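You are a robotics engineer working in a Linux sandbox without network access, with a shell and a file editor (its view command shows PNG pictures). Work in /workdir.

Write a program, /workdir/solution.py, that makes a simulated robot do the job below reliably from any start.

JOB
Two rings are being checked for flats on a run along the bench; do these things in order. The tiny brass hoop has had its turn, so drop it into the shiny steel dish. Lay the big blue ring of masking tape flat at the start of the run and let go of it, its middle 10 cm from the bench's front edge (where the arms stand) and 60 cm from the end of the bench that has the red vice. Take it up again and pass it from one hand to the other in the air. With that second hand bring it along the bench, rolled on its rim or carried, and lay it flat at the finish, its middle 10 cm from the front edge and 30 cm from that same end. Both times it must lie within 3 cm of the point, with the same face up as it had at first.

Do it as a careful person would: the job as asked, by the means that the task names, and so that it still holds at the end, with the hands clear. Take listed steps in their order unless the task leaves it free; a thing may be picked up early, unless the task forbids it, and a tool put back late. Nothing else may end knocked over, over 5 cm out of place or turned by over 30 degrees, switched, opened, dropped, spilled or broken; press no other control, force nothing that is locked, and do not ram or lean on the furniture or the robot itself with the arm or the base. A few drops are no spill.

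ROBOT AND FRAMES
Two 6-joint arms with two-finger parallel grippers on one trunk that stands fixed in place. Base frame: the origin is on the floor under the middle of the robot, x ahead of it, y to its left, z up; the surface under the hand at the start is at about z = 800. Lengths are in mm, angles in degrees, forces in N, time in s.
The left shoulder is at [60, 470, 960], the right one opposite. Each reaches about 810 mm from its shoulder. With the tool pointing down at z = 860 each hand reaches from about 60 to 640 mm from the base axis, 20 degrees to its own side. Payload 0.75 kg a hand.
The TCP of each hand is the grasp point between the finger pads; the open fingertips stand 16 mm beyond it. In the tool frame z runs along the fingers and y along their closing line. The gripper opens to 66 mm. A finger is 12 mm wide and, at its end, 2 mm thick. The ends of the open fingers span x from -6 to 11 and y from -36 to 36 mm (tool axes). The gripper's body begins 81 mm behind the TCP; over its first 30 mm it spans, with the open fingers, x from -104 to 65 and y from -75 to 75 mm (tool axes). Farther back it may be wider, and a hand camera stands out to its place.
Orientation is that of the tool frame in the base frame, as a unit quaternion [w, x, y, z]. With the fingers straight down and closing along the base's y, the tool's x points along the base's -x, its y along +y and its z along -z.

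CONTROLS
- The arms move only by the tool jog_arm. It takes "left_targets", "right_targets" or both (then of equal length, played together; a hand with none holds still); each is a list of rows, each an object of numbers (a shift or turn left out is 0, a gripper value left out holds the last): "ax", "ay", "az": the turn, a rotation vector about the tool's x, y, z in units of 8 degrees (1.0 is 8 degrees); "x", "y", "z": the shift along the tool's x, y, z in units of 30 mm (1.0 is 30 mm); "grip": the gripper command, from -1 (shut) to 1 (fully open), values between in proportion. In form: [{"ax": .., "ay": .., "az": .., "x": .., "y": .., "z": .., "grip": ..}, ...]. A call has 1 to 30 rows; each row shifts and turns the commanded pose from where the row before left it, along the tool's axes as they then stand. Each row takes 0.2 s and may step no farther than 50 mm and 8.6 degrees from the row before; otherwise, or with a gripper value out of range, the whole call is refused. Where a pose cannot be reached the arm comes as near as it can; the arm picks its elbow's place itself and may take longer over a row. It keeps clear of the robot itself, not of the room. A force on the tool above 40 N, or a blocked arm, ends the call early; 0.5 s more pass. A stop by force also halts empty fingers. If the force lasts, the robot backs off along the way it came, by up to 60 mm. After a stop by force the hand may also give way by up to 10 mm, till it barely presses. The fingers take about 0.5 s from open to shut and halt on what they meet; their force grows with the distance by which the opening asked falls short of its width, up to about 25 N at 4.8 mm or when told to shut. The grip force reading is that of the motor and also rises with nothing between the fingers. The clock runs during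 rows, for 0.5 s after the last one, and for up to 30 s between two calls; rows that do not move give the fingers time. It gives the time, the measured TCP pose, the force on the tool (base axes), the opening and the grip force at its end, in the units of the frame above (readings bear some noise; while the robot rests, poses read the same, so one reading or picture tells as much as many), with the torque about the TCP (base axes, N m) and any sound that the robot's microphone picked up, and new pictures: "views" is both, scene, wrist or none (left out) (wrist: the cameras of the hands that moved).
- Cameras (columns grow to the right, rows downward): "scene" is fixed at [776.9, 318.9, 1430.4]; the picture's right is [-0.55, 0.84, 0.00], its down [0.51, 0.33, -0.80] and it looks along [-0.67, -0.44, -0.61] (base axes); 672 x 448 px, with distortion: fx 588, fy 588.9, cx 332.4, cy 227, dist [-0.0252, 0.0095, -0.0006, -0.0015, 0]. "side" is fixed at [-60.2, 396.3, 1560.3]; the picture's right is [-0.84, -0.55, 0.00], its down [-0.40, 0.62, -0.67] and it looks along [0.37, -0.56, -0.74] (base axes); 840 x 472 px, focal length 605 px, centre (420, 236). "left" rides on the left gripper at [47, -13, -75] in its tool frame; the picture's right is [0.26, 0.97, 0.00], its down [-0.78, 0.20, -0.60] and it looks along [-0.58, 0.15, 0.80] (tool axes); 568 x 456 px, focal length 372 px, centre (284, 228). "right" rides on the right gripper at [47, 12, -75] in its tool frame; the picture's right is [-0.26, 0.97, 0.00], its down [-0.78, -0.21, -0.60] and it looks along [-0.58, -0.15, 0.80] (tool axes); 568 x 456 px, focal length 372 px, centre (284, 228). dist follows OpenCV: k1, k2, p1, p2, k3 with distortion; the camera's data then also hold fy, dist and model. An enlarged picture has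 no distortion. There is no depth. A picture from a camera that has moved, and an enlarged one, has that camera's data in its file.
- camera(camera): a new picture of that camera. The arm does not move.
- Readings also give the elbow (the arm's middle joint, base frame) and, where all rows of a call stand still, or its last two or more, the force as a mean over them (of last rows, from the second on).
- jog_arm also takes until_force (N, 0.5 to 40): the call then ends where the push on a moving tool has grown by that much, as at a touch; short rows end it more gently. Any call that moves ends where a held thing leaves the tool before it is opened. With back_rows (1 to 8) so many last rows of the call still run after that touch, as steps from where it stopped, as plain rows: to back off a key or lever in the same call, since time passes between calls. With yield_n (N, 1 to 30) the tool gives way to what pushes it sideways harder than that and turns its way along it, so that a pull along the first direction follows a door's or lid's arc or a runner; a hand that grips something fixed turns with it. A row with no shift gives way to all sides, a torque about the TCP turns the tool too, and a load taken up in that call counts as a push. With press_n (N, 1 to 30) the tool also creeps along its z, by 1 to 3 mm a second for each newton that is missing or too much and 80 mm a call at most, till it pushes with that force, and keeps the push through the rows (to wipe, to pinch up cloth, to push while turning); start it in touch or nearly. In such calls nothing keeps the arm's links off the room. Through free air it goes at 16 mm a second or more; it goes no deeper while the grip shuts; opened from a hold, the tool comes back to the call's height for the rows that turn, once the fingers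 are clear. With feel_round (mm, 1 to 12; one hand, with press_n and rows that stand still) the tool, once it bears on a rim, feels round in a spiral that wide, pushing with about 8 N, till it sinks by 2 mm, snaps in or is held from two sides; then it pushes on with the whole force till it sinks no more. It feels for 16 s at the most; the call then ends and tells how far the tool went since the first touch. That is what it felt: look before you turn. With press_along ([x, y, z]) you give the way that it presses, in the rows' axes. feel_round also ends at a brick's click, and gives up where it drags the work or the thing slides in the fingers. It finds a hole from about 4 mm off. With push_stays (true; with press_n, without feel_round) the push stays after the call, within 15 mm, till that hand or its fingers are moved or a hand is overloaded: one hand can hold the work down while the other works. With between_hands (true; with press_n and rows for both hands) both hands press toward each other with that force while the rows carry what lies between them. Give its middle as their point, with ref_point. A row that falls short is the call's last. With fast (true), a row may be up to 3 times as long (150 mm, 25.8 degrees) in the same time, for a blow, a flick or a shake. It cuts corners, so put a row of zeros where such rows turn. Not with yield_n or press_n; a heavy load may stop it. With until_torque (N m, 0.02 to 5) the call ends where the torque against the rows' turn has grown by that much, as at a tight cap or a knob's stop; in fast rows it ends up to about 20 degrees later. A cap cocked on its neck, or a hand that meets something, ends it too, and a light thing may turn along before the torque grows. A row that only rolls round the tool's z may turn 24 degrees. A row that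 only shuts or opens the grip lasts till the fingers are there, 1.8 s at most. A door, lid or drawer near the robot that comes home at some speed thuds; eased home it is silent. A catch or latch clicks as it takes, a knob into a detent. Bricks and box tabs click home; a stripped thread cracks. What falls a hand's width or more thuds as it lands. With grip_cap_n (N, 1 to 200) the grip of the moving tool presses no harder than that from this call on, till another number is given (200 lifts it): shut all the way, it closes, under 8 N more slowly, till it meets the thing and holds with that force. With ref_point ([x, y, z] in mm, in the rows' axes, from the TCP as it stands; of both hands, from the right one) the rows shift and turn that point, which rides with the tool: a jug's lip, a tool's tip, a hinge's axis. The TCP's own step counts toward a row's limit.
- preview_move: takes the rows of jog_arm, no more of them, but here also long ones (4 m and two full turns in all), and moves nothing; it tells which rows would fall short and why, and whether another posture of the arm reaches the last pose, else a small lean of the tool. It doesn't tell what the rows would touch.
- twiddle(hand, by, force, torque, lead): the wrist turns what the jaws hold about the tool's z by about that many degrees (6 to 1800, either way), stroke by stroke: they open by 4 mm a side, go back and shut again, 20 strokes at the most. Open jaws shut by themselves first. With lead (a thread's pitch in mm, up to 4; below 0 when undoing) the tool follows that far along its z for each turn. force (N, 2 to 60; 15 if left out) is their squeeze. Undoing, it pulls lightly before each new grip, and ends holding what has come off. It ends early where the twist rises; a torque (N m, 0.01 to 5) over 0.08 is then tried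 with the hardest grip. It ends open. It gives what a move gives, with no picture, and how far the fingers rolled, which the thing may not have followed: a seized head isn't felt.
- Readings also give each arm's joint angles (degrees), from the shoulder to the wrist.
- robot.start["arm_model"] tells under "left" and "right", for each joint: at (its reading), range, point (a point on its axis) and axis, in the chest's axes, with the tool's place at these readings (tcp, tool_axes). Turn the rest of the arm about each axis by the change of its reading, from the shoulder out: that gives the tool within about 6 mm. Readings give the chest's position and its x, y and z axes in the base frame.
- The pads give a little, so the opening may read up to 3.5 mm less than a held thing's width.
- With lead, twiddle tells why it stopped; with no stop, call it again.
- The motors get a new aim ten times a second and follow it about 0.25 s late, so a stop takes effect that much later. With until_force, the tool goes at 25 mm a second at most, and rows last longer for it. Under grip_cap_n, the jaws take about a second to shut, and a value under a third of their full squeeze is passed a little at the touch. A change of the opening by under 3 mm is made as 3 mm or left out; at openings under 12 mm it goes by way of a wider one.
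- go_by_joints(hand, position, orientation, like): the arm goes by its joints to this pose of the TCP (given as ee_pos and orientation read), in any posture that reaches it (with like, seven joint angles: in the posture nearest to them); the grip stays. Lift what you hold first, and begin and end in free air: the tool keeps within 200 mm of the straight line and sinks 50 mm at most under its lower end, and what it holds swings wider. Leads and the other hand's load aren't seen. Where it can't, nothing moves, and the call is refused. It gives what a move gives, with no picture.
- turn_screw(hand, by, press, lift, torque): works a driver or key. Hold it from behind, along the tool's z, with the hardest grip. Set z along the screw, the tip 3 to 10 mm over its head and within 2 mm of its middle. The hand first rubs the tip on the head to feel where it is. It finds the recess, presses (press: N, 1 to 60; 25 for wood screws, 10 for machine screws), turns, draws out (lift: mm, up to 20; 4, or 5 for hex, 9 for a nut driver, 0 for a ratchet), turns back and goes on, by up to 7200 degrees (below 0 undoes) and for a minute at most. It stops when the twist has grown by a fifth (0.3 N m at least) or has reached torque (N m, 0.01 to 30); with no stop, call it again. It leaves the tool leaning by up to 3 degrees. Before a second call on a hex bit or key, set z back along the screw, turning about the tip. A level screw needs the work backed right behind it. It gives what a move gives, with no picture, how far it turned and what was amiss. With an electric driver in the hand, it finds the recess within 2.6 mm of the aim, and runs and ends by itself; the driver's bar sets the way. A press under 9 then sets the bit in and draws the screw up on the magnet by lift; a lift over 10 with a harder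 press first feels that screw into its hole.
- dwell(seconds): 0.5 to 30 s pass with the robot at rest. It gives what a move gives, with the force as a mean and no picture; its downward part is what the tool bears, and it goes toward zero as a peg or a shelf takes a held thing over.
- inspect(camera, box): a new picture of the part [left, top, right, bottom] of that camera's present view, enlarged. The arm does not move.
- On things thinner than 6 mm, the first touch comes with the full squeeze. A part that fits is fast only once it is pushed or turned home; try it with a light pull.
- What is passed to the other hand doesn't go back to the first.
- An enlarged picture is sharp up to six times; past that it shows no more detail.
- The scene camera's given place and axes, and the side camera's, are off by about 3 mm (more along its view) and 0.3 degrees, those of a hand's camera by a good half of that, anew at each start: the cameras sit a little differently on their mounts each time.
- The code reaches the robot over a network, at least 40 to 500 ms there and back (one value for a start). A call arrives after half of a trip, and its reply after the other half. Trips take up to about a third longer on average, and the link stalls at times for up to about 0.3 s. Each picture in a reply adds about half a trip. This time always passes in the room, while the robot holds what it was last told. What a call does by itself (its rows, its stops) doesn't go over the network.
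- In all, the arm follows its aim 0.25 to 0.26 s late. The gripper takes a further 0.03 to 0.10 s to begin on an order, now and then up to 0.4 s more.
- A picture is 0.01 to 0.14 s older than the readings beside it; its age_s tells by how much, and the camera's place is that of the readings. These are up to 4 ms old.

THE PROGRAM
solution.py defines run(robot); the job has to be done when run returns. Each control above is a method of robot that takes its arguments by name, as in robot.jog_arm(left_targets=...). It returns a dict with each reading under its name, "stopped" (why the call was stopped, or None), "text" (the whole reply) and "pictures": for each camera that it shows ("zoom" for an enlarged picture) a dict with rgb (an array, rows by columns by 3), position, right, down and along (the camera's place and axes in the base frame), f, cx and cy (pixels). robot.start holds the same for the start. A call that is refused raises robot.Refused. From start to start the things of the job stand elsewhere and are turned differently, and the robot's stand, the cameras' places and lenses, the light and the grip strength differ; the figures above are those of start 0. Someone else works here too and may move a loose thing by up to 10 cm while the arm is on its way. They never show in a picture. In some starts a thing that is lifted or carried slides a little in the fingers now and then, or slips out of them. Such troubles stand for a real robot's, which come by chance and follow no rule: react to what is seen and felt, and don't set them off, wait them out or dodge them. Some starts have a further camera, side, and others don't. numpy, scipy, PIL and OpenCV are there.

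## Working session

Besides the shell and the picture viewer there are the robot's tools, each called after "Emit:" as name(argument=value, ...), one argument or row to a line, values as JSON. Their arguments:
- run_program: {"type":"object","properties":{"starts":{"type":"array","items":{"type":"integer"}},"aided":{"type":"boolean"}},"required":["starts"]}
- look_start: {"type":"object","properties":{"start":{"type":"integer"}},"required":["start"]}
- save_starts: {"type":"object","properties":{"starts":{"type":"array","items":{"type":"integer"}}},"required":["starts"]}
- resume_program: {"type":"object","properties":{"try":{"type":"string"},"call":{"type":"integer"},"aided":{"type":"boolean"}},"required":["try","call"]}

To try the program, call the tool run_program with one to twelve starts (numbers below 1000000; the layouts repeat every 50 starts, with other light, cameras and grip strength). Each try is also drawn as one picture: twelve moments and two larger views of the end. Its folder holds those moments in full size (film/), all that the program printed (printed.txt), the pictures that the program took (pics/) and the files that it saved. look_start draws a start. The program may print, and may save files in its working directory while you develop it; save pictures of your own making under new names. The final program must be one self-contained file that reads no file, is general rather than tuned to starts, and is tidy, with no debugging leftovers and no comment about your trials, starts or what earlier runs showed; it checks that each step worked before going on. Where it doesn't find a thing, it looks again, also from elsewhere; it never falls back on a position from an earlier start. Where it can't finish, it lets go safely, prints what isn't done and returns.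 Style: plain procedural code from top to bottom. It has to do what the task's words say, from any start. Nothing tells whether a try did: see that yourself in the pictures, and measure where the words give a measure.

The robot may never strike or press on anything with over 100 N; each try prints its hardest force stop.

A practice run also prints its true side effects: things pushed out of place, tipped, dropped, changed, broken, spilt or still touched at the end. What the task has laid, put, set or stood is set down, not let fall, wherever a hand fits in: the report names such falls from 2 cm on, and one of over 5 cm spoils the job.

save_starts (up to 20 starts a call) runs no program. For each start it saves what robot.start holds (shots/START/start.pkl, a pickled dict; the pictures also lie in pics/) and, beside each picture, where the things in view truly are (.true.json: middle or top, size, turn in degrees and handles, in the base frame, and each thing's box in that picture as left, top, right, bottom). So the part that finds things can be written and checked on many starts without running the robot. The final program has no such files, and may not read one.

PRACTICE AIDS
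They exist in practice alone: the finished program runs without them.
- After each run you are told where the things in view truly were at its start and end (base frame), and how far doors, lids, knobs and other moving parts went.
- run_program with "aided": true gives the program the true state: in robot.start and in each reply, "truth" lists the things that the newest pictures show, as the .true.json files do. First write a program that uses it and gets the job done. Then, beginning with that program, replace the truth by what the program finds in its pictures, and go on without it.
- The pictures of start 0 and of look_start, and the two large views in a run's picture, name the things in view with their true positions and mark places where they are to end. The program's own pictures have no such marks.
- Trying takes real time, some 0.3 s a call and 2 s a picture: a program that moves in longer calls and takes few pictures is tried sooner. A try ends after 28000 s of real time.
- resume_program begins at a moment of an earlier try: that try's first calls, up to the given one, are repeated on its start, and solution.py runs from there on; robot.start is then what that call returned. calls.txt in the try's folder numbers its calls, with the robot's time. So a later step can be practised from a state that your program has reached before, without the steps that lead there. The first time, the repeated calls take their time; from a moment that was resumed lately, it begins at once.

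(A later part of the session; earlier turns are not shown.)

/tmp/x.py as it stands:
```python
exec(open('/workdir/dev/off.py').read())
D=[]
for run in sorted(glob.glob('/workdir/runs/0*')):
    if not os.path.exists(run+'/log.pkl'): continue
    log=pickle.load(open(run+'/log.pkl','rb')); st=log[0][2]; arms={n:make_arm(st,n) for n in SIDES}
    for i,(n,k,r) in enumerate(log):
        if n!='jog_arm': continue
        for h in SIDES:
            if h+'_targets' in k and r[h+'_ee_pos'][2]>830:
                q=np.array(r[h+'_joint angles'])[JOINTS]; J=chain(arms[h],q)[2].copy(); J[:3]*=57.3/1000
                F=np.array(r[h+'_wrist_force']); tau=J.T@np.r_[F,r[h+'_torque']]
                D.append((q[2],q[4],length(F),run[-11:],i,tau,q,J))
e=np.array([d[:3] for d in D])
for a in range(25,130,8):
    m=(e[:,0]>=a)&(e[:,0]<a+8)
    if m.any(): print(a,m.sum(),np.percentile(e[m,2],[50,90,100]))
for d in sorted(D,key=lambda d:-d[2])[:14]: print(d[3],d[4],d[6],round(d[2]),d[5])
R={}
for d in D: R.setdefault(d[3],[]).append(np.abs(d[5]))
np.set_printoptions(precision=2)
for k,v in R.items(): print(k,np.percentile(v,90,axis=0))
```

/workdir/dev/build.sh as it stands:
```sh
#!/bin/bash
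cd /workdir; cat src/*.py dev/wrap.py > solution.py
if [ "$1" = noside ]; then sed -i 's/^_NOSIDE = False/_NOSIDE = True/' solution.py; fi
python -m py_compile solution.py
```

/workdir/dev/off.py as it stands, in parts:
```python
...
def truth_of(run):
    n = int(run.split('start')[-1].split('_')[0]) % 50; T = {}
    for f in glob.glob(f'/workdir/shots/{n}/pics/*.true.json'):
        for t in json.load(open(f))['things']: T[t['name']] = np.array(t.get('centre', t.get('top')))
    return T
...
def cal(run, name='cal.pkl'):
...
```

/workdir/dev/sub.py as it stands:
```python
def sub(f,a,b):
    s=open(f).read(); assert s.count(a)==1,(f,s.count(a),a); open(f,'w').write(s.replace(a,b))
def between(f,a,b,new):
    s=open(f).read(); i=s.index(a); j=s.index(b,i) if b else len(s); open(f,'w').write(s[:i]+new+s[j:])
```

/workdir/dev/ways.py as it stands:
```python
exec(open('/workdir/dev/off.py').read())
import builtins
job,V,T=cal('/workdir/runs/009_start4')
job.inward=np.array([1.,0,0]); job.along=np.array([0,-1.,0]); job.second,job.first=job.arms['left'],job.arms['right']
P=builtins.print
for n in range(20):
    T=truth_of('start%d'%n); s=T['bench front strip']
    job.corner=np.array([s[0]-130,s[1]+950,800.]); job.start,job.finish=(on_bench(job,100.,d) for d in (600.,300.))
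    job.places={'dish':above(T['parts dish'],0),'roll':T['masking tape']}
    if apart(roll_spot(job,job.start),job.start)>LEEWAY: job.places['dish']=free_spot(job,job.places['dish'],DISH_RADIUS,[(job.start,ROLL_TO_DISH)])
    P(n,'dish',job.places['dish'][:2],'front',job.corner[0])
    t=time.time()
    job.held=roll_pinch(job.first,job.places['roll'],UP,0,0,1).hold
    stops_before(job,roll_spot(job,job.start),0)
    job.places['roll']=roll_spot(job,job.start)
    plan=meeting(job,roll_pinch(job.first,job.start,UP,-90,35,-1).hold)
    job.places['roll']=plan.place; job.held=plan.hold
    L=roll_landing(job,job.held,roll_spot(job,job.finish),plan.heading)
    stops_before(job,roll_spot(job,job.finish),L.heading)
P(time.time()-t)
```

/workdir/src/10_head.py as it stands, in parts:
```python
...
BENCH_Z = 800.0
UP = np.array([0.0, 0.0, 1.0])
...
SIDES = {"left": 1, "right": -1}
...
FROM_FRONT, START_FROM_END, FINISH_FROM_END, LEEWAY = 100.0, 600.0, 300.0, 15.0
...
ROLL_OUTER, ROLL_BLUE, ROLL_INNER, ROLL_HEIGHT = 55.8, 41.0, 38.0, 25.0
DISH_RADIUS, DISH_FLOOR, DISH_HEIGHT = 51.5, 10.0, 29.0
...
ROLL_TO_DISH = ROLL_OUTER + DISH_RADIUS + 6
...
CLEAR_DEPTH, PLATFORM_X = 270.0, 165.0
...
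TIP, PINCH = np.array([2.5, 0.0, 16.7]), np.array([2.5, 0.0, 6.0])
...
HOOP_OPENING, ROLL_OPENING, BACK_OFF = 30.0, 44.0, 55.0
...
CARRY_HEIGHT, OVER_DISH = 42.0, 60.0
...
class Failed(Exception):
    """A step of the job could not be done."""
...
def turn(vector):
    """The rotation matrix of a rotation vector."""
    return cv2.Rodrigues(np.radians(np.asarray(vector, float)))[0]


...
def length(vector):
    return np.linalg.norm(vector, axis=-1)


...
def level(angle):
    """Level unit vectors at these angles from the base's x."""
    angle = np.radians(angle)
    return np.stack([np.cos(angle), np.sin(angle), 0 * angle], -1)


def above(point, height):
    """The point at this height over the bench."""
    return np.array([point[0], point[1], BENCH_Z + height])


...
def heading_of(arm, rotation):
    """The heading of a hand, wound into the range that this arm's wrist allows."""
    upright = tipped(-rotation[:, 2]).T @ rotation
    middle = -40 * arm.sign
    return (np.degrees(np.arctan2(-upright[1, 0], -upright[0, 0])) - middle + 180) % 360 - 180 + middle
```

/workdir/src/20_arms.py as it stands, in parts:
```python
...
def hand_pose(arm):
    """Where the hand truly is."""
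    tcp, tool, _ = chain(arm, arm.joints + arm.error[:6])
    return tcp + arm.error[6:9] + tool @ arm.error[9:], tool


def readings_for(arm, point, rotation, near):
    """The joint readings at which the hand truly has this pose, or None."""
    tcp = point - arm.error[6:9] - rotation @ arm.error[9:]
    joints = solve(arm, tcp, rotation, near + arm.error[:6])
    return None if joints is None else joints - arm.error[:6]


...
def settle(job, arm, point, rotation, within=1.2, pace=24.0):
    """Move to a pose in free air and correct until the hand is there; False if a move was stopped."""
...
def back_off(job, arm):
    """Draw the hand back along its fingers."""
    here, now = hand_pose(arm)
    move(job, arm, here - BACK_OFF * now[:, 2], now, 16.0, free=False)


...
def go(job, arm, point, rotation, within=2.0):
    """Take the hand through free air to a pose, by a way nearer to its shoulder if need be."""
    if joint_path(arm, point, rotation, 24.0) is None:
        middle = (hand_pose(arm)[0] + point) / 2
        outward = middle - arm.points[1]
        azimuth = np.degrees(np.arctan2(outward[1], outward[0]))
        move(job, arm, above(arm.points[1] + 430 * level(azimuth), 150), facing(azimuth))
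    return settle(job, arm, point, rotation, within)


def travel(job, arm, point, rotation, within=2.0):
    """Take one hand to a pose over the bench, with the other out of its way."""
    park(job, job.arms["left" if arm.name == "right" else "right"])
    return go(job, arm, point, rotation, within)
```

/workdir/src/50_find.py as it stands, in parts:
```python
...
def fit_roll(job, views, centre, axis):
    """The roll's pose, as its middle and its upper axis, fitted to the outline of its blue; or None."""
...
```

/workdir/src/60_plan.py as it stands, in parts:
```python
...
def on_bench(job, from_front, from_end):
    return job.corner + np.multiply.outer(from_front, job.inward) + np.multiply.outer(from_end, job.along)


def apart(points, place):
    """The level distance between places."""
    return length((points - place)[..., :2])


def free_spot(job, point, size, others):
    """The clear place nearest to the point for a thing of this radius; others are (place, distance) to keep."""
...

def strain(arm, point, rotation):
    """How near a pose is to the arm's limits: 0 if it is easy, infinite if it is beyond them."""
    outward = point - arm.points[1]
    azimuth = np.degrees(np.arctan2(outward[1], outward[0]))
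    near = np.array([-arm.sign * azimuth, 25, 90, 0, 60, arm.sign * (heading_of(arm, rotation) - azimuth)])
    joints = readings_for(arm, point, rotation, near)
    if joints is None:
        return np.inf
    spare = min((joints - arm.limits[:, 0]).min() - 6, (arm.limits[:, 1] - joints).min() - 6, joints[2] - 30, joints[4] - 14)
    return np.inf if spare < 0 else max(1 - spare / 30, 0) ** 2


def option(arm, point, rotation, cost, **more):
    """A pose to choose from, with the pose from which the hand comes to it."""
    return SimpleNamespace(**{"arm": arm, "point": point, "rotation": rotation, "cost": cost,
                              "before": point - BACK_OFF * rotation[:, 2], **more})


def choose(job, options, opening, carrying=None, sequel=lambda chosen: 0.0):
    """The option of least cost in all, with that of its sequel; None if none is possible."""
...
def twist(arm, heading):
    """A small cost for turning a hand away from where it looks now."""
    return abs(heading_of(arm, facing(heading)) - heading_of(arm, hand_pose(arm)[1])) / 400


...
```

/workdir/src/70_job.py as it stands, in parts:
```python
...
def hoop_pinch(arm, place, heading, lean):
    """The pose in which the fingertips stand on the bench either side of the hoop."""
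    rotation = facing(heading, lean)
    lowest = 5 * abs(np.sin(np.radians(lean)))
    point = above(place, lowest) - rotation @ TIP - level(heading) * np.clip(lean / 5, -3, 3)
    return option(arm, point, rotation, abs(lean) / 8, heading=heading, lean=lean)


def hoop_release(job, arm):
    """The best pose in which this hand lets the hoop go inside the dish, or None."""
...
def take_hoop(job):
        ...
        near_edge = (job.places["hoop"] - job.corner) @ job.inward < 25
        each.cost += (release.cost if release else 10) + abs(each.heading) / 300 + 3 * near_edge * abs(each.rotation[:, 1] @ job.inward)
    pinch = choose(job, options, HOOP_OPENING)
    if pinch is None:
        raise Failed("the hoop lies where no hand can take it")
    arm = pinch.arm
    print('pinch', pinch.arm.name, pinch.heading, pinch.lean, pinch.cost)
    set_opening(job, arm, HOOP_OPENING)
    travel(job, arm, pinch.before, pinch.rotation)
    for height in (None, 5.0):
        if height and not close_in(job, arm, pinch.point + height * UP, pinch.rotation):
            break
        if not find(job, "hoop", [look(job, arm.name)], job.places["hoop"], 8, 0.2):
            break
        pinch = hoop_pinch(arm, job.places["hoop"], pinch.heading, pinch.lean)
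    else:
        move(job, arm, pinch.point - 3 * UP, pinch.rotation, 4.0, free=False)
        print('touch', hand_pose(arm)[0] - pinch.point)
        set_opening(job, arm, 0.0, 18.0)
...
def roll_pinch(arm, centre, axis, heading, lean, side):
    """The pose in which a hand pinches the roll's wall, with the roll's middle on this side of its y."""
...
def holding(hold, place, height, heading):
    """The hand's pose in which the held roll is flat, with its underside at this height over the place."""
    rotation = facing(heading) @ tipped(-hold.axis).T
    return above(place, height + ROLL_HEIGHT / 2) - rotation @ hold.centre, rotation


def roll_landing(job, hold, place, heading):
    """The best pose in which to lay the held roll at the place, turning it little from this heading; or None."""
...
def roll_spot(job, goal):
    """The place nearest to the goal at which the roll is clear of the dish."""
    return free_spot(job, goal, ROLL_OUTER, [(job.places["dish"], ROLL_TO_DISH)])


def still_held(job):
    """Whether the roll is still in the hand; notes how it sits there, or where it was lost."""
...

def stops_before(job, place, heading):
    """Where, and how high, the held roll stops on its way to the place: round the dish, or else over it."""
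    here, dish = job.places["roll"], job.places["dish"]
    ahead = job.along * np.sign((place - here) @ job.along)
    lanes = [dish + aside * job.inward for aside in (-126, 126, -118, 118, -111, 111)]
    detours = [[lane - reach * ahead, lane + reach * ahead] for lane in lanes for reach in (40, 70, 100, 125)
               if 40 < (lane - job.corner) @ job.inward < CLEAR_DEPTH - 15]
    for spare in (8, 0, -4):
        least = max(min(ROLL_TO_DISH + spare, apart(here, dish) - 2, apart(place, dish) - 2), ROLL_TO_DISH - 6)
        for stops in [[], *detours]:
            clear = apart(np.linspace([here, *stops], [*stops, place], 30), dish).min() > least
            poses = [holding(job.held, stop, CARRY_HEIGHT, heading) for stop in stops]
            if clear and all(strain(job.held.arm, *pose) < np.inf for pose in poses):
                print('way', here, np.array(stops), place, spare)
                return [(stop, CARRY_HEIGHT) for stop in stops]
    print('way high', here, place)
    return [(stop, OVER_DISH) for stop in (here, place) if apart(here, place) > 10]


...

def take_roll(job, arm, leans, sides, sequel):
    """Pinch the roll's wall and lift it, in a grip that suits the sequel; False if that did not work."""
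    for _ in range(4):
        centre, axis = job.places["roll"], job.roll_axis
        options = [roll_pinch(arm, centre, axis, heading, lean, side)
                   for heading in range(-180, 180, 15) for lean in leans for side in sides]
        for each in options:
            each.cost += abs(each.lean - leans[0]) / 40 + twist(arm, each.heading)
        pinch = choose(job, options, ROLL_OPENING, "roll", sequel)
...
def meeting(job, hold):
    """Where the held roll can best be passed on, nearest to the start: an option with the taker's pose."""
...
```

```bash
cd /workdir; sed -i "s/st=log\[0\]\[2\]; arms=/st=log[0][2]\n    if 'arm_model' not in st: continue\n    arms=/" /tmp/x.py; python /tmp/x.py
```

```text
25 6 [35.8 39.3 39.5]
33 39 [25.6 34.4 38.2]
41 41 [21.4 30.9 32.4]
49 101 [16.1 27.1 33.7]
57 109 [20.9 25.8 29.7]
65 205 [19.8 23.4 27.9]
73 126 [16.9 20.8 24.8]
81 56 [16.1 19.1 20.6]
89 198 [15.1 18.1 20.2]
97 162 [14.1 17.  20.1]
105 164 [12.5 16.1 18. ]
113 523 [10.6 15.2 17.9]
121 109 [12.6 15.8 17.4]
129 12 [13.3 16.9 17.2]
/010_start9 55 [41.7 58.6 30.9  5.4 77.5  0.5] 39 [-1.4 -3.  -7.1 -0.3 -7.2 -0. ]
/010_start9 56 [42.  57.4 32.5  5.  76.6  1.1] 39 [-0.6 -2.6 -7.   0.1 -7.1 -0. ]
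010_start16 122 [ 42.5  61.1  32.7  22.7  73.2 110.6] 39 [ 3.1  4.6  7.9 -0.1  7.2  0.1]
/007_start0 50 [56.1 55.9 37.6  3.6 86.2 -0.6] 38 [-0.7 -2.9 -7.8 -0.2 -7.6 -0. ]
/006_start0 68 [56.2 55.4 38.5  2.8 84.4 -0.3] 38 [-0.  -2.7 -7.6  0.2 -7.2 -0. ]
/007_start0 48 [56.  56.7 35.1  3.5 86.8 -0.7] 35 [ 0.   4.   7.6 -0.3  6.8 -0. ]
010_start16 128 [ 41.9  58.6  40.   23.8  70.6 108.3] 35 [ 2.9  3.4  7.3 -0.2  6.5 -0. ]
/006_start0 238 [56.4 54.7 37.9  3.7 85.6 -0.4] 34 [ 0.7  3.8  7.5 -0.   6.5  0. ]
/006_start0 123 [56.9 55.1 37.8  2.9 85.1  0.3] 34 [ 0.4  4.1  7.6 -0.1  6.4 -0. ]
009_start14 148 [ 62.   53.5  49.1  23.6  48.3 142.5] 34 [-1.6 -0.4 -5.8  0.1 -5.1 -0.1]
/006_start0 182 [56.4 54.6 38.7  2.7 84.7 -0.2] 34 [-0.7  4.   7.6 -0.4  6.3  0. ]
/006_start0 237 [56.7 54.7 38.6  3.  84.8  0.2] 34 [-0.1  4.4  7.8 -0.3  6.3  0. ]
/007_start0 49 [56.  56.9 35.8  3.2 85.8 -0.7] 33 [-0.3 -3.  -6.8 -0.1 -6.3  0. ]
/010_start9 53 [41.8 58.5 30.3  5.3 78.6  0.8] 33 [ 1.2  3.4  6.3  0.1  6.  -0. ]
/004_start5 [0.87 2.13 5.28 0.37 3.31 0.08]
/005_start0 [1.06 1.5  5.4  0.41 3.39 0.09]
05_start108 [1.01 1.67 5.49 0.37 3.32 0.09]
05_start112 [0.98 1.57 5.61 0.47 3.48 0.08]
005_start14 [1.   1.6  5.08 0.42 3.14 0.11]
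005_start17 [1.09 1.95 6.26 0.46 3.57 0.1 ]
005_start18 [1.18 1.56 5.4  0.36 3.02 0.1 ]
/005_start3 [1.09 1.91 5.86 0.43 3.4  0.08]
005_start52 [0.95 1.83 5.81 0.43 3.4  0.09]
005_start56 [1.22 1.58 5.36 0.43 3.15 0.08]
005_start59 [0.77 1.21 5.18 0.38 3.01 0.1 ]
005_start69 [1.11 1.7  5.55 0.34 3.29 0.09]
/005_start7 [0.95 1.74 5.99 0.51 3.42 0.11]
/006_start0 [1.02 3.38 6.07 0.59 4.56 0.08]
/007_start0 [1.12 4.04 5.8  0.49 4.05 0.11]
008_start14 [1.02 2.61 5.95 0.36 4.12 0.09]
008_start17 [1.16 3.79 6.27 0.52 4.2  0.08]
008_start18 [1.1  3.21 5.36 0.51 3.49 0.09]
008_start19 [0.94 2.95 5.61 0.5  3.92 0.08]
/008_start3 [1.21 3.89 5.78 0.54 3.88 0.09]
/008_start8 [1.15 2.82 5.33 0.5  3.44 0.09]
/009_start1 [0.97 3.68 5.69 0.55 3.66 0.1 ]
009_start14 [1.44 3.15 5.39 0.53 3.92 0.08]
009_start19 [1.04 3.22 5.5  0.51 3.8  0.08]
/009_start2 [1.15 3.36 5.9  0.54 3.64 0.09]
/009_start4 [1.   3.28 5.07 0.54 3.32 0.07]
/009_start5 [0.89 3.42 5.66 0.45 3.67 0.09]
010_start16 [1.2  3.88 6.05 0.53 4.2  0.08]
/010_start4 [0.99 3.   4.92 0.54 3.14 0.1 ]
/010_start6 [1.17 3.43 5.51 0.47 3.55 0.1 ]
010_start67 [1.27 3.6  6.79 0.57 4.39 0.09]
/010_start7 [1.06 3.78 5.35 0.53 3.48 0.08]
/010_start9 [1.19 3.36 6.1  0.55 4.88 0.09]
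```

```bash
cd /workdir; cat > /tmp/e.py <<'E'
exec(open('/workdir/dev/sub.py').read())
between('src/60_plan.py','def strain(','def option(','''def strain(arm, point, rotation):
    """How near a pose is to the arm's limits: 0 if it is easy, infinite if it is beyond them.

    A nearly straight elbow costs much, as the joints' friction then reads as a force that stops the arm.
    """
    outward = point - arm.points[1]
    azimuth = np.degrees(np.arctan2(outward[1], outward[0]))
    near = np.array([-arm.sign * azimuth, 25, 90, 0, 60, arm.sign * (heading_of(arm, rotation) - azimuth)])
    joints = readings_for(arm, point, rotation, near)
    if joints is None:
        return np.inf
    elbow, wrist = joints[2], joints[4]
    spare = min((joints - arm.limits[:, 0]).min() - 6, (arm.limits[:, 1] - joints).min() - 6, elbow - 30, wrist - 14)
    return np.inf if spare < 0 else max(1 - spare / 30, 0) ** 2 + max(52 - elbow, 0) ** 2 / 70


''')
between('src/70_job.py','def stops_before(','def take_roll(','''def way_to(job, place, heading):
    """The places and heights by which the held roll gets to a place: round the dish, or else high over it."""
    here, dish = job.places["roll"], job.places["dish"]
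    if apart(here, place) < 10:
        return [(place, CARRY_HEIGHT)]
    low = here[2] - ROLL_HEIGHT / 2 < BENCH_Z + CARRY_HEIGHT - 7
    ahead = job.along * np.sign((place - here) @ job.along)
    lanes = [dish + aside * job.inward for aside in (-126, 126, -118, 118, -111, 111)]
    detours = [[lane - reach * ahead, lane + reach * ahead] for lane in lanes for reach in (40, 70, 100, 125)
               if 40 < (lane - job.corner) @ job.inward < CLEAR_DEPTH - 15]
    for spare in (8, 0, -4):
        least = max(min(ROLL_TO_DISH + spare, apart(here, dish) - 2, apart(place, dish) - 2), ROLL_TO_DISH - 6)
        for stops in [[], *detours]:
            clear = apart(np.linspace([here, *stops], [*stops, place], 30), dish).min() > least
            poses = [holding(job.held, stop, CARRY_HEIGHT, heading) for stop in stops]
            if clear and all(strain(job.held.arm, *pose) < 0.6 for pose in poses):
                print('way', here, *stops, place, spare)
                return [(stop, CARRY_HEIGHT) for stop in [here] * int(low) + [*stops, place]]
    print('way high', here, place)
    return [(here, OVER_DISH), (place, OVER_DISH), (place, CARRY_HEIGHT)]


def carry(job, place, heading):
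    """Bring the held roll, flat, to the carrying height over the place; False if it is lost.

    The way is planned anew when the arm has been stopped or the roll has slid in the fingers.
    """
    for _ in range(6):
        for stop, height in way_to(job, place, heading):
            aim = holding(job.held, stop, height, heading)
            there = settle(job, job.held.arm, *aim, 3.0 if stop is place else 5.0, 18.0)
            if not still_held(job):
                return False
            if not there or length(holding(job.held, stop, height, heading)[0] - aim[0]) > 8:
                break
        else:
            return True
    raise Failed(f"the roll cannot be carried to {np.round(place[:2])}")


''')
sub('src/20_arms.py','''    """Take the hand through free air to a pose, by a way nearer to its shoulder if need be."""
''','''    """Take the hand through free air to a pose: first clear of the things, and nearer to its shoulder if need be."""
    for _ in range(3):
        if hand_pose(arm)[0][2] < BENCH_Z + 55:
            back_off(job, arm)
''')
sub('src/70_job.py','''    travel(job, arm, pinch.before, pinch.rotation)
    for height in (None, 5.0):
''','''    if not travel(job, arm, pinch.before, pinch.rotation):
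        return None
    for height in (None, 5.0):
''')
E
python /tmp/e.py; sed -i 's/stops_before/way_to/' dev/ways.py; python dev/ways.py 2>&1 | tr '\n' ' ' | sed 's/ \([0-9]* dish\)/\n\1/g; s/ 800\. *//g; s/  */ /g'
cat > dev/mc.py <<'E'
# feasibility of every plan with one thing displaced by up to 100 mm
exec(open('/workdir/dev/off.py').read())
import builtins
print=lambda *a: None
P=builtins.print
job,V,T=cal('/workdir/runs/009_start4')
job.inward=np.array([1.,0,0]); job.along=np.array([0,-1.,0]); job.second,job.first=job.arms['left'],job.arms['right']
rng=np.random.default_rng(int(sys.argv[1]))
def elbow(o):
    arm=o.arm; out=o.point-arm.points[1]; az=np.degrees(np.arctan2(out[1],out[0]))
    near=np.array([-arm.sign*az,25,90,0,60,arm.sign*(heading_of(arm,o.rotation)-az)])
    return round(min(readings_for(arm,p,o.rotation,near)[2] for p in (o.point,o.before)))
for it in range(int(sys.argv[2])):
    n=it%20; T=truth_of('start%d'%n); s=T['bench front strip']
    job.corner=np.array([s[0]-130,s[1]+950,800.]); job.start,job.finish=(on_bench(job,100.,d) for d in (600.,300.))
    while True:
        pl={'dish':above(T['parts dish'],0),'roll':above(T['masking tape'],12.5),'hoop':above(T['mast hoop'],0)}
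        w=rng.choice(list(pl)); 
        if it>=20: pl[w]=pl[w]+rng.uniform(50,100)*level(rng.uniform(0,360))
        dp=(pl[w]-job.corner)@job.inward; r={'dish':52,'roll':56,'hoop':10}[w]
        if it<20 or (r<dp<290-r and apart(pl['dish'],pl['roll'])>112 and apart(pl['hoop'],pl['dish'])>65 and apart(pl['hoop'],pl['roll'])>68): break
    job.places=pl; msg=[]
    rel={a.name:hoop_release(job,a) for a in job.arms.values()}
    options=[hoop_pinch(arm,pl['hoop'],h,l) for arm in job.arms.values() for h in range(-180,180,15) for l in (0,-12,-24,-35,12,24)]
    for e in options: e.cost+=(rel[e.arm.name].cost if rel[e.arm.name] else 10)+abs(e.heading)/300
    p=choose(job,options,HOOP_OPENING)
    if p is None: msg.append('NO PINCH')
    else:
        r=rel[p.arm.name]
        if r is None: msg.append('ferry')
        elif min(elbow(p),elbow(r))<44 or abs(p.lean)>12: msg.append('hoop %s lean %d elbows %d %d'%(p.arm.name,p.lean,elbow(p),elbow(r)))
    def sequel(pinch):
        L=roll_landing(job,pinch.hold,roll_spot(job,job.start),pinch.heading); return L.cost if L else np.inf
    options=[roll_pinch(job.first,pl['roll'],UP,h,l,sd) for h in range(-180,180,15) for l in (0,18,-18,35,-35) for sd in (1,-1)]
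    for e in options: e.cost+=abs(e.lean)/40+twist(job.first,e.heading)
    p=choose(job,options,ROLL_OPENING,'roll',sequel)
    if p is None: msg.append('NO ROLL')
    elif elbow(p)<44: msg.append('roll elbow %d'%elbow(p))
    if apart(roll_spot(job,job.start),job.start)>LEEWAY:
        d=free_spot(job,pl['dish'],DISH_RADIUS,[(job.start,ROLL_TO_DISH)]); msg.append('shift %d'%apart(d,pl['dish'])); pl['dish']=d
    if apart(roll_spot(job,job.finish),job.finish)>LEEWAY: msg.append('shift at finish %d'%apart(roll_spot(job,job.finish),job.finish))
    pl['roll']=above(roll_spot(job,job.start),12.5)
    options=[roll_pinch(job.first,pl['roll'],UP,h,35,-1) for h in range(-180,180,15)]
    p=choose(job,options,ROLL_OPENING,'roll',lambda e: abs(heading_of(job.first,e.rotation)+90)/100)
    if p is None: msg.append('NO RETAKE')
    m=meeting(job,roll_pinch(job.first,job.start,UP,-90,35,-1).hold)
    if m is None: msg.append('NO MEET')
    else:
        if elbow(m)<46 or apart(m.place,pl['dish'])<108: msg.append('meet elbow %d dish %d'%(elbow(m),apart(m.place,pl['dish'])))
        if roll_landing(job,m.hold,roll_spot(job,job.finish),m.heading) is None: msg.append('NO LANDING')
    if msg: P(n,w if it>=20 else '-',pl[w][:2],msg)
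E
python dev/mc.py 0 140
```

```text
0 dish [388. -31.] front 190.0 way [ 380. -211. 812.] [ 290. -150. ] 8 way [ 290. -150. ] [262. -71.] [262. 9.] [290. 150.] 8
1 dish [404. -27.] front 240.0 way [ 433. -192. 812.] [ 340. -150. ] 8 way [ 340. -150. ] [286. -67.] [286. 13.] [340. 150.] 0
2 dish [444. -9.] front 190.0 way [ 397. -266. 812.] [ 290. -150. ] 8 way [ 290. -150. ] [290. 150.] 8
3 dish [533. 69.] front 290.0 way [ 496. -212. 812.] [ 390. -150. ] 8 way [ 390. -110. ] [390. 150.] 8
4 dish [422. 0.] front 240.0 way [ 440. -228. 812.] [ 340. -150. ] 8 way [ 340. -150. ] [296. -40.] [296. 40.] [340. 150.] 8
5 dish [415. 8.] front 190.0 way [ 393. -159. 812.] [ 290. -150. ] 8 way [ 290. -150. ] [290. 150.] 8
6 dish [393. -17.] front 190.0 way [ 391. -242. 812.] [ 290. -150. ] 8 way [ 290. -150. ] [267. -57.] [267. 23.] [290. 150.] 8
7 dish [493. 96.] front 240.0 way [ 450. -140. 812.] [ 340. -100. ] 8 way [ 340. -100. ] [340. 200.] 8
8 dish [286. 1.] front 190.0 way [ 400. -190. 812.] [ 290. -150. ] 8 way [ 290. -150. ] [412. -69.] [412. 71.] [290. 150.] 8
9 dish [528. -30.] front 290.0 way [ 493. -187. 812.] [ 390. -150. ] 8 way [ 390. -110. ] [390. 150.] 8
10 dish [488. -35.] front 240.0 way [ 450. -190. 812.] [ 340. -150. ] 8 way [ 340. -150. ] [340. 150.] 8
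11 dish [486. -12.] front 290.0 way [ 489. -214. 812.] [ 390. -150. ] 8 way [ 390. -110. ] [360. -52.] [360. 28.] [390. 150.] 8
12 dish [485. 54.] front 240.0 way [ 430. -211. 812.] [ 340. -150. ] 8 way [ 340. -150. ] [340. 150.] 8
13 dish [424. -47.] front 240.0 way [ 437. -225. 812.] [ 340. -150. ] 8 way [ 340. -150. ] [298. -87.] [298. -7.] [340. 150.] 8
14 dish [447. -85.] front 290.0 way [ 483. -307. 812.] [ 390. -200. ] 8 way [ 360. -160. ] [ 336. -125. ] [336. -45.] [390. 100.] -4
15 dish [398. -63.] front 190.0 way [ 393. -310. 812.] [ 290. -150. ] 8 way [ 290. -150. ] [ 272. -103. ] [272. -23.] [290. 150.] 8
16 dish [413. 73.] front 290.0 way [ 500. -140. 812.] [ 390. -100. ] 8 way [ 390. -100. ] [539. 3.] [539. 143.] [390. 200.] -4
17 dish [331. -31.] front 190.0 way [ 400. -190. 812.] [ 290. -150. ] 8 way high [ 290. -150. ] [290. 150.]
18 dish [419. -46.] front 240.0 way [ 435. -277. 812.] [ 340. -150. ] 8 way [ 340. -150. ] [293. -86.] [293. -6.] [340. 150.] 8
19 dish [337.3 -36.4] front 240.0 way [ 450. -190. 812.] [ 340. -150. ] 8 way high [ 340. -150. ] [340. 150.] 0.10909032821655273 19 - [ 319. -166.] ['shift 25']
4 dish [365.8 -39.6] ['shift 16']
19 hoop [ 405.8 -132. ] ['shift 25']
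15 dish [305.7 -46.8] ['meet elbow 68 dish 104']
19 hoop [ 393.7 -116.8] ['shift 25']
7 dish [411.1 138.3] ['shift at finish 20']
14 dish [392.3 -86.5] ['shift 37', 'meet elbow 52 dish 80']
8 dish [290.7  67.9] ['shift at finish 32']
19 hoop [ 399.2 -111.6] ['shift 25']
```

```bash
cd /workdir; cat > dev/basin.py <<'E'
exec(open('/workdir/dev/off.py').read())
import builtins,re
P=builtins.print; print=lambda *a: None
rng=np.random.default_rng(0)
for run in ('010_start4','010_start7','009_start4'):
    job,V,T=cal('/workdir/runs/'+run)
    calls=[int(l.split()[0]) for l in open('/workdir/runs/'+run+'/dbg.txt') if ' held ' in l]
    for c in (calls[0],calls[-2]):
        ncam=len(job.camera_errors)+1
        vs=[v for v in V if c-ncam<v.call<=c]; hv=[v for v in vs if v.camera in SIDES][-1]
        arm=job.arms[hv.camera]; arm.joints=hv.joints; here,now=hand_pose(arm)
        fit=None
        for side in (1,-1):
            f=fit_roll(job,vs,here+now@PINCH+side*47*now[:,1]-3.5*UP,UP)
            if f: fit=f
        out=[]
        for dz,rot in ((10,0),(20,0),(0,10),(0,20),(15,15),(0,35),(20,30)):
            ok=wrong=0
            for k in range(4):
                R=turn(rot*level(90*k+heading_of(arm,now))); piv=here+now@PINCH
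                f=fit_roll(job,vs,piv+R@(fit[0]-piv)+dz*UP,R@fit[1])
                good=f is not None and length(f[0]-fit[0])<2 and f[1]@fit[1]>.999
                ok+=good; wrong+=(f is not None and not good)
            out.append('%d/%d:%d ok %d wrong'%(dz,rot,ok,wrong))
        P(run,c,out)
E
python dev/basin.py
```

```text
010_start4 73 ['10/0:4 ok 0 wrong', '20/0:4 ok 0 wrong', '0/10:4 ok 0 wrong', '0/20:4 ok 0 wrong', '15/15:4 ok 0 wrong', '0/35:4 ok 0 wrong', '20/30:4 ok 0 wrong']
010_start4 137 ['10/0:4 ok 0 wrong', '20/0:4 ok 0 wrong', '0/10:4 ok 0 wrong', '0/20:4 ok 0 wrong', '15/15:4 ok 0 wrong', '0/35:4 ok 0 wrong', '20/30:4 ok 0 wrong']
010_start7 75 ['10/0:4 ok 0 wrong', '20/0:4 ok 0 wrong', '0/10:4 ok 0 wrong', '0/20:4 ok 0 wrong', '15/15:4 ok 0 wrong', '0/35:4 ok 0 wrong', '20/30:4 ok 0 wrong']
010_start7 150 ['10/0:4 ok 0 wrong', '20/0:4 ok 0 wrong', '0/10:4 ok 0 wrong', '0/20:4 ok 0 wrong', '15/15:4 ok 0 wrong', '0/35:4 ok 0 wrong', '20/30:3 ok 0 wrong']
009_start4 80 ['10/0:4 ok 0 wrong', '20/0:4 ok 0 wrong', '0/10:4 ok 0 wrong', '0/20:4 ok 0 wrong', '15/15:4 ok 0 wrong', '0/35:3 ok 0 wrong', '20/30:4 ok 0 wrong']
009_start4 167 ['10/0:4 ok 0 wrong', '20/0:4 ok 0 wrong', '0/10:4 ok 0 wrong', '0/20:4 ok 0 wrong', '15/15:4 ok 0 wrong', '0/35:4 ok 0 wrong', '20/30:4 ok 0 wrong']
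```

```bash
cd /workdir; dev/build.sh noside
```

```text
(no output)
```

Emit:
run_program(
  starts=[16,10,11,12,13,15],
  aided=true,
)

```text
start 16: the program ran to its end; ended at 355 s after 181 calls; force stops 0; side effects: none; picture: runs/011_start16/film.png
truly, at the start (base frame, mm): mast hoop middle [358.0, -140.0, 801.0], turned 48.0 degrees; parts dish top [413.0, 73.0, 810.0], turned -99.0 degrees; masking tape middle [500.0, -140.0, 812.0], turned -90.0 degrees; bench front strip top [420.0, -450.0, 800.0], turned -90.0 degrees; steel parts dish middle [413.0, 73.0, 815.0], turned -99.0 degrees; vice knob middle [596.0, 340.0, 830.0], turned to 0.0 degrees (shut 0.0, open 2160.0); pin vice middle [621.0, -309.0, 810.0], turned -22.0 degrees; marker cap middle [655.0, -223.0, 807.0], turned 156.0 degrees; glue tube cap middle [636.0, -279.0, 810.0], turned -141.0 degrees; steel rule middle [661.0, -230.0, 803.0], turned 151.0 degrees; glue tube middle [648.0, -294.0, 807.0], turned -141.0 degrees; vice jaw middle [663.0, 340.0, 844.0], slid to 0.0 (shut 0.0, open 18.0)
truly, at the end (base frame, mm): mast hoop middle [411.0, 69.0, 811.0], turned -176.0 degrees; parts dish top [413.0, 73.0, 810.0], turned -99.0 degrees; masking tape middle [392.0, 198.0, 812.0], turned -105.0 degrees; bench front strip top [420.0, -450.0, 800.0], turned -90.0 degrees; vice knob middle [596.0, 340.0, 830.0], turned to 0.0 degrees (shut 0.0, open 2160.0); walnut batten middle [641.0, -463.0, 804.0], turned -129.0 degrees; pin vice middle [621.0, -309.0, 810.0], turned -22.0 degrees; vice jaw middle [663.0, 340.0, 844.0], slid to 0.0 (shut 0.0, open 18.0); glue tube cap middle [636.0, -279.0, 810.0], turned -141.0 degrees; glue tube middle [648.0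, -294.0, 807.0], turned -141.0 degrees; fighting top middle [681.0, -403.0, 805.0], turned -86.0 degrees; nail file middle [682.0, -351.0, 805.0], turned -12.0 degrees; steel parts dish middle [413.0, 73.0, 815.0], turned -99.0 degrees; empty zip bag middle [696.0, -520.0, 804.0], its own corners [[674.0, -444.0, 804.0], [629.0, -571.0, 804.0], [716.0, -602.0, 804.0], [761.0, -475.0, 804.0]], 100% lying open; black bottle cap middle [689.0, -325.0, 807.0], turned -90.0 degrees
truly, parts that move: vice knob turns from 0 (shut) to 2160 (open) degrees: 0 at the start, 0 to 0 on the way, 0 at the end; vice jaw slides from 0 (shut) to 18 (open) mm: 0 at the start, 0 to 0 on the way, 0 at the end; sanding disc turns from 0 (shut) to 360 (open) degrees: 0 at the start, 0 to 0 on the way, 0 at the end
45 ('  [!]', 'stopped in row 6 (right hand): the held thing left the tool; the commanded pose is now the measured one', ['stopped in row 6 (right hand): the held thing left the tool; the commanded pose is now the measured one'])
cpu 24 s

start 10: the program ran to its end; ended at 1602 s after 691 calls; force stops 3, the hardest at 51 N; side effects: none; picture: runs/011_start10/film.png
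truly, at the start (base frame, mm): mast hoop middle [314.0, -57.0, 801.0], turned 81.0 degrees; parts dish top [488.0, -35.0, 810.0], turned 16.0 degrees; masking tape middle [450.0, -190.0, 812.0], turned -90.0 degrees; bench front strip top [370.0, -500.0, 800.0], turned -90.0 degrees; steel parts dish middle [488.0, -35.0, 815.0], turned 16.0 degrees; vice knob middle [546.0, 290.0, 830.0], turned to 0.0 degrees (shut 0.0, open 2160.0); vice jaw middle [613.0, 290.0, 844.0], slid to 0.0 (shut 0.0, open 18.0); marker cap middle [605.0, -274.0, 807.0], turned 156.0 degrees; glue tube cap middle [586.0, -329.0, 810.0], turned -141.0 degrees; pin vice middle [571.0, -359.0, 810.0], turned -22.0 degrees; steel rule middle [611.0, -280.0, 803.0], turned 151.0 degrees; pencil middle [675.0, -50.0, 804.0], turned -86.0 degrees; glue tube middle [598.0, -344.0, 807.0], turned -141.0 degrees
truly, at the end (base frame, mm): parts dish top [488.0, -35.0, 810.0], turned 16.0 degrees; masking tape middle [343.0, 148.0, 812.0], turned -105.0 degrees; bench front strip top [370.0, -500.0, 800.0], turned -90.0 degrees; vice knob middle [546.0, 290.0, 830.0], turned to 0.0 degrees (shut 0.0, open 2160.0); pin vice middle [571.0, -359.0, 810.0], turned -22.0 degrees; walnut batten middle [591.0, -513.0, 804.0], turned -129.0 degrees; glue tube cap middle [586.0, -329.0, 810.0], turned -141.0 degrees; glue tube middle [598.0, -344.0, 807.0], turned -141.0 degrees; vice jaw middle [613.0, 290.0, 844.0], slid to 0.0 (shut 0.0, open 18.0); fighting top middle [630.0, -453.0, 805.0], turned -86.0 degrees; nail file middle [632.0, -401.0, 805.0], turned -12.0 degrees; black bottle cap middle [639.0, -375.0, 807.0], turned -90.0 degrees; marker cap middle [605.0, -274.0, 807.0], turned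 156.0 degrees; steel rule middle [611.0, -280.0, 803.0], turned 151.0 degrees; paper scrap middle [645.0, -352.0, 804.0], its own corners [[620.0, -340.0, 803.0], [624.0, -387.0, 803.0], [684.0, -362.0, 804.0], [664.0, -331.0, 806.0]], 100% lying open; empty zip bag middle [646.0, -570.0, 804.0], its own corners [[624.0, -494.0, 804.0], [579.0, -621.0, 804.0], [666.0, -652.0, 804.0], [711.0, -526.0, 804.0]], 100% lying open
truly, parts that move: vice knob turns from 0 (shut) to 2160 (open) degrees: 0 at the start, 0 to 0 on the way, 0 at the end; vice jaw slides from 0 (shut) to 18 (open) mm: 0 at the start, 0 to 0 on the way, 0 at the end; sanding disc turns from 0 (shut) to 360 (open) degrees: 0 at the start, 0 to 0 on the way, 0 at the end; sander switch turns from -12 (shut) to 12 (open) degrees: -12 at the start, -12 to -12 on the way, -12 at the end
127 ('  [!]', 'stopped in row 22 (right hand): the force on the tool passed its limit at 46 N (the readings are from after the stop) (hand on the other arm); the commanded pose is now the measured one', ['right hand out of reach, appr
128 ('  [!]', None, ['right hand out of reach, approached as far as the arm can: row 8 (row 8: the arm would meet the other arm; short by 3.0 mm and 0.0 degrees)'])
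130 ('  [!]', None, ['right hand out of reach, approached as far as the arm can: row 3 (row 3: the arm would meet the other arm; short by 4.0 mm and 0.0 degrees)'])
306 ('  [!]', 'stopped in row 23 (right hand): the force on the tool passed its limit at 51 N (the readings are from after the stop) (hand on the other arm); the commanded pose is now the measured one', ['right hand out of reach, appr
307 ('  [!]', 'stopped in row 8 (right hand): the force on the tool passed its limit at 40 N (the readings are from after the stop) (hand on the other arm); the commanded pose is now the measured one', ['right hand out of reach, appro
308 ('  [!]', None, ['heard: thud'])
309 ('  [!]', None, ['right hand out of reach, approached as far as the arm can: row 2 (row 2: the arm would meet the other arm; short by 4.0 mm and 0.0 degrees)'])
607 ('  [!]', None, ['left hand out of reach, approached as far as the arm can: row 2 (row 2: joint 6 at its end (1 is at the shoulder); short by 19.0 mm and 6.0 degrees)'])
cpu 92 s

start 11: the program ran to its end; ended at 284 s after 166 calls; force stops 0; side effects: none; picture: runs/011_start11/film.png
truly, at the start (base frame, mm): mast hoop middle [310.0, -84.0, 801.0], turned -72.0 degrees; parts dish top [486.0, -12.0, 810.0], turned 25.0 degrees; masking tape middle [489.0, -214.0, 812.0], turned -1.0 degrees; bench front strip top [420.0, -500.0, 800.0], turned -90.0 degrees; steel parts dish middle [486.0, -12.0, 815.0], turned 25.0 degrees; pin vice middle [621.0, -359.0, 810.0], turned -22.0 degrees; vice knob middle [596.0, 290.0, 830.0], turned to 0.0 degrees (shut 0.0, open 2160.0); glue tube cap middle [636.0, -329.0, 810.0], turned -141.0 degrees; marker cap middle [655.0, -273.0, 807.0], turned 156.0 degrees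; steel rule middle [661.0, -280.0, 803.0], turned 151.0 degrees; glue tube middle [648.0, -344.0, 807.0], turned -141.0 degrees; vice jaw middle [663.0, 290.0, 844.0], slid to 0.0 (shut 0.0, open 18.0); wood chip middle [652.0, -418.0, 804.0], turned -57.0 degrees; flat marker middle [707.0, -297.0, 807.0], turned 156.0 degrees; lime strip middle [706.0, -318.0, 804.0], turned 151.0 degrees; black bottle cap middle [689.0, -375.0, 807.0], turned -90.0 degrees
truly, at the end (base frame, mm): mast hoop middle [482.0, -16.0, 811.0], turned -23.0 degrees; parts dish top [486.0, -12.0, 810.0], turned 25.0 degrees; masking tape middle [391.0, 147.0, 812.0], turned -13.0 degrees; bench front strip top [420.0, -500.0, 800.0], turned -90.0 degrees; vice knob middle [596.0, 290.0, 830.0], turned to 0.0 degrees (shut 0.0, open 2160.0); pin vice middle [621.0, -359.0, 810.0], turned -22.0 degrees; walnut batten middle [641.0, -513.0, 804.0], turned -129.0 degrees; glue tube cap middle [636.0, -329.0, 810.0], turned -141.0 degrees; wood chip middle [652.0, -418.0, 804.0], turned -57.0 degrees; glue tube middle [648.0, -344.0, 807.0], turned -141.0 degrees; vice jaw middle [663.0, 290.0, 844.0], slid to 0.0 (shut 0.0, open 18.0); fighting top middle [681.0, -453.0, 805.0], turned -86.0 degrees; nail file middle [682.0, -401.0, 805.0], turned -12.0 degrees; marker cap middle [655.0, -273.0, 807.0], turned 156.0 degrees; black bottle cap middle [689.0, -375.0, 807.0], turned -90.0 degrees; steel rule middle [661.0, -280.0, 803.0], turned 151.0 degrees
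truly, parts that move: vice knob turns from 0 (shut) to 2160 (open) degrees: 0 at the start, 0 to 0 on the way, 0 at the end; vice jaw slides from 0 (shut) to 18 (open) mm: 0 at the start, 0 to 0 on the way, 0 at the end; sanding disc turns from 0 (shut) to 360 (open) degrees: 0 at the start, 0 to 0 on the way, 0 at the end
cpu 25 s

start 12: the program ran to its end; ended at 287 s after 150 calls; force stops 0; side effects: none; picture: runs/011_start12/film.png
truly, at the start (base frame, mm): mast hoop middle [369.0, -104.0, 801.0], turned 112.0 degrees; parts dish top [485.0, 54.0, 810.0], turned 69.0 degrees; masking tape middle [430.0, -211.0, 812.0], turned -8.0 degrees; bench front strip top [370.0, -500.0, 800.0], turned -90.0 degrees; steel parts dish middle [485.0, 54.0, 815.0], turned 69.0 degrees; vice knob middle [546.0, 290.0, 830.0], turned to 0.0 degrees (shut 0.0, open 2160.0)
truly, at the end (base frame, mm): mast hoop middle [490.0, 60.0, 811.0], turned 163.0 degrees; parts dish top [485.0, 54.0, 810.0], turned 69.0 degrees; masking tape middle [343.0, 147.0, 812.0], turned -12.0 degrees; bench front strip top [370.0, -500.0, 800.0], turned -90.0 degrees; vice knob middle [546.0, 290.0, 830.0], turned to 0.0 degrees (shut 0.0, open 2160.0); pin vice middle [571.0, -359.0, 810.0], turned -22.0 degrees; walnut batten middle [591.0, -513.0, 804.0], turned -129.0 degrees; glue tube cap middle [586.0, -329.0, 810.0], turned -141.0 degrees; glue tube middle [598.0, -344.0, 807.0], turned -141.0 degrees; vice jaw middle [613.0, 290.0, 844.0], slid to 0.0 (shut 0.0, open 18.0); fighting top middle [631.0, -453.0, 805.0], turned -86.0 degrees; nail file middle [632.0, -401.0, 805.0], turned -12.0 degrees; black bottle cap middle [639.0, -375.0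, 807.0], turned -90.0 degrees; marker cap middle [605.0, -273.0, 807.0], turned 156.0 degrees; steel rule middle [611.0, -280.0, 803.0], turned 151.0 degrees; paper scrap middle [645.0, -352.0, 804.0], its own corners [[620.0, -340.0, 803.0], [624.0, -387.0, 803.0], [684.0, -362.0, 804.0], [665.0, -331.0, 806.0]], 100% lying open
truly, parts that move: vice knob turns from 0 (shut) to 2160 (open) degrees: 0 at the start, 0 to 0 on the way, 0 at the end; vice jaw slides from 0 (shut) to 18 (open) mm: 0 at the start, 0 to 0 on the way, 0 at the end; sanding disc turns from 0 (shut) to 360 (open) degrees: 0 at the start, 0 to 0 on the way, 0 at the end; sander switch turns from -12 (shut) to 12 (open) degrees: -12 at the start, -12 to -12 on the way, -12 at the end
cpu 24 s

start 13: the program ran to its end; ended at 288 s after 157 calls; force stops 0; side effects: none; picture: runs/011_start13/film.png
truly, at the start (base frame, mm): mast hoop middle [295.0, -52.0, 801.0], turned -50.0 degrees; parts dish top [424.0, -47.0, 810.0], turned -163.0 degrees; masking tape middle [437.0, -225.0, 812.0], turned 8.0 degrees; bench front strip top [370.0, -500.0, 800.0], turned -90.0 degrees; steel parts dish middle [424.0, -47.0, 815.0], turned -163.0 degrees; vice knob middle [546.0, 290.0, 830.0], turned to 0.0 degrees (shut 0.0, open 2160.0); vice jaw middle [613.0, 290.0, 844.0], slid to 0.0 (shut 0.0, open 18.0); pencil middle [675.0, -50.0, 804.0], turned -86.0 degrees; pin vice middle [571.0, -359.0, 810.0], turned -22.0 degrees; marker cap middle [605.0, -274.0, 807.0], turned 156.0 degrees; glue tube cap middle [586.0, -329.0, 810.0], turned -141.0 degrees
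truly, at the end (base frame, mm): mast hoop middle [425.0, -46.0, 811.0], turned -1.0 degrees; parts dish top [424.0, -47.0, 810.0], turned -163.0 degrees; masking tape middle [341.0, 148.0, 812.0], turned -29.0 degrees; bench front strip top [370.0, -500.0, 800.0], turned -90.0 degrees; vice knob middle [546.0, 290.0, 830.0], turned to 0.0 degrees (shut 0.0, open 2160.0); pin vice middle [571.0, -359.0, 810.0], turned -22.0 degrees; walnut batten middle [591.0, -513.0, 804.0], turned -129.0 degrees; glue tube cap middle [586.0, -329.0, 810.0], turned -141.0 degrees; glue tube middle [598.0, -344.0, 807.0], turned -141.0 degrees; vice jaw middle [613.0, 290.0, 844.0], slid to 0.0 (shut 0.0, open 18.0); fighting top middle [630.0, -453.0, 805.0], turned -86.0 degrees; nail file middle [632.0, -401.0, 805.0], turned -12.0 degrees; black bottle cap middle [639.0, -375.0, 807.0], turned -90.0 degrees; marker cap middle [605.0, -274.0, 807.0], turned 156.0 degrees; steel rule middle [611.0, -280.0, 803.0], turned 151.0 degrees; paper scrap middle [645.0, -352.0, 804.0], its own corners [[620.0, -340.0, 803.0], [624.0, -387.0, 803.0], [684.0, -362.0, 804.0], [664.0, -331.0, 806.0]], 100% lying open
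truly, parts that move: vice knob turns from 0 (shut) to 2160 (open) degrees: 0 at the start, 0 to 0 on the way, 0 at the end; vice jaw slides from 0 (shut) to 18 (open) mm: 0 at the start, 0 to 0 on the way, 0 at the end; sanding disc turns from 0 (shut) to 360 (open) degrees: 0 at the start, 0 to 0 on the way, 0 at the end
cpu 22 s

start 15: the program ran to its end; ended at 293 s after 170 calls; force stops 0; side effects: none; picture: runs/011_start15/film.png
truly, at the start (base frame, mm): mast hoop middle [271.0, 21.0, 801.0], turned 173.0 degrees; parts dish top [398.0, -63.0, 810.0], turned -166.0 degrees; masking tape middle [393.0, -310.0, 812.0], turned 2.0 degrees; bench front strip top [320.0, -500.0, 800.0], turned -90.0 degrees; steel parts dish middle [398.0, -63.0, 815.0], turned -166.0 degrees; pin vice middle [521.0, -359.0, 810.0], turned -22.0 degrees; glue tube cap middle [536.0, -329.0, 810.0], turned -141.0 degrees; glue tube middle [548.0, -344.0, 807.0], turned -141.0 degrees; marker cap middle [555.0, -274.0, 807.0], turned 156.0 degrees; steel rule middle [561.0, -280.0, 803.0], turned 151.0 degrees; vice knob middle [496.0, 290.0, 830.0], turned to 0.0 degrees (shut 0.0, open 2160.0); black bottle cap middle [589.0, -375.0, 807.0], turned -90.0 degrees; nail file middle [582.0, -401.0, 805.0], turned -12.0 degrees; paper scrap middle [595.0, -352.0, 804.0], its own corners [[570.0, -340.0, 803.0], [574.0, -387.0, 803.0], [634.0, -362.0, 804.0], [614.0, -331.0, 806.0]], 100% lying open; lime strip middle [606.0, -318.0, 804.0], turned 151.0 degrees; fighting top middle [580.0, -453.0, 805.0], turned -86.0 degrees
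truly, at the end (base frame, mm): mast hoop middle [396.0, -64.0, 811.0], turned -139.0 degrees; parts dish top [398.0, -63.0, 810.0], turned -166.0 degrees; masking tape middle [293.0, 145.0, 812.0], turned -37.0 degrees; bench front strip top [320.0, -500.0, 800.0], turned -90.0 degrees; pin vice middle [521.0, -359.0, 810.0], turned -22.0 degrees; vice knob middle [496.0, 290.0, 830.0], turned to 0.0 degrees (shut 0.0, open 2160.0); walnut batten middle [541.0, -513.0, 804.0], turned -129.0 degrees; glue tube cap middle [536.0, -329.0, 810.0], turned -141.0 degrees; glue tube middle [548.0, -344.0, 807.0], turned -141.0 degrees; vice jaw middle [563.0, 290.0, 844.0], slid to 0.0 (shut 0.0, open 18.0); fighting top middle [580.0, -453.0, 805.0], turned -86.0 degrees; nail file middle [582.0, -401.0, 805.0], turned -12.0 degrees; black bottle cap middle [589.0, -375.0, 807.0], turned -90.0 degrees; marker cap middle [555.0, -274.0, 807.0], turned 156.0 degrees; paper scrap middle [595.0, -352.0, 804.0], its own corners [[570.0, -340.0, 803.0], [574.0, -387.0, 803.0], [634.0, -362.0, 804.0], [614.0, -331.0, 806.0]], 100% lying open; steel rule middle [561.0, -280.0, 803.0], turned 151.0 degrees
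truly, parts that move: vice knob turns from 0 (shut) to 2160 (open) degrees: 0 at the start, 0 to 0 on the way, 0 at the end; vice jaw slides from 0 (shut) to 18 (open) mm: 0 at the start, 0 to 0 on the way, 0 at the end; sanding disc turns from 0 (shut) to 360 (open) degrees: 0 at the start, 0 to 0 on the way, 0 at the end
cpu 20 s
```

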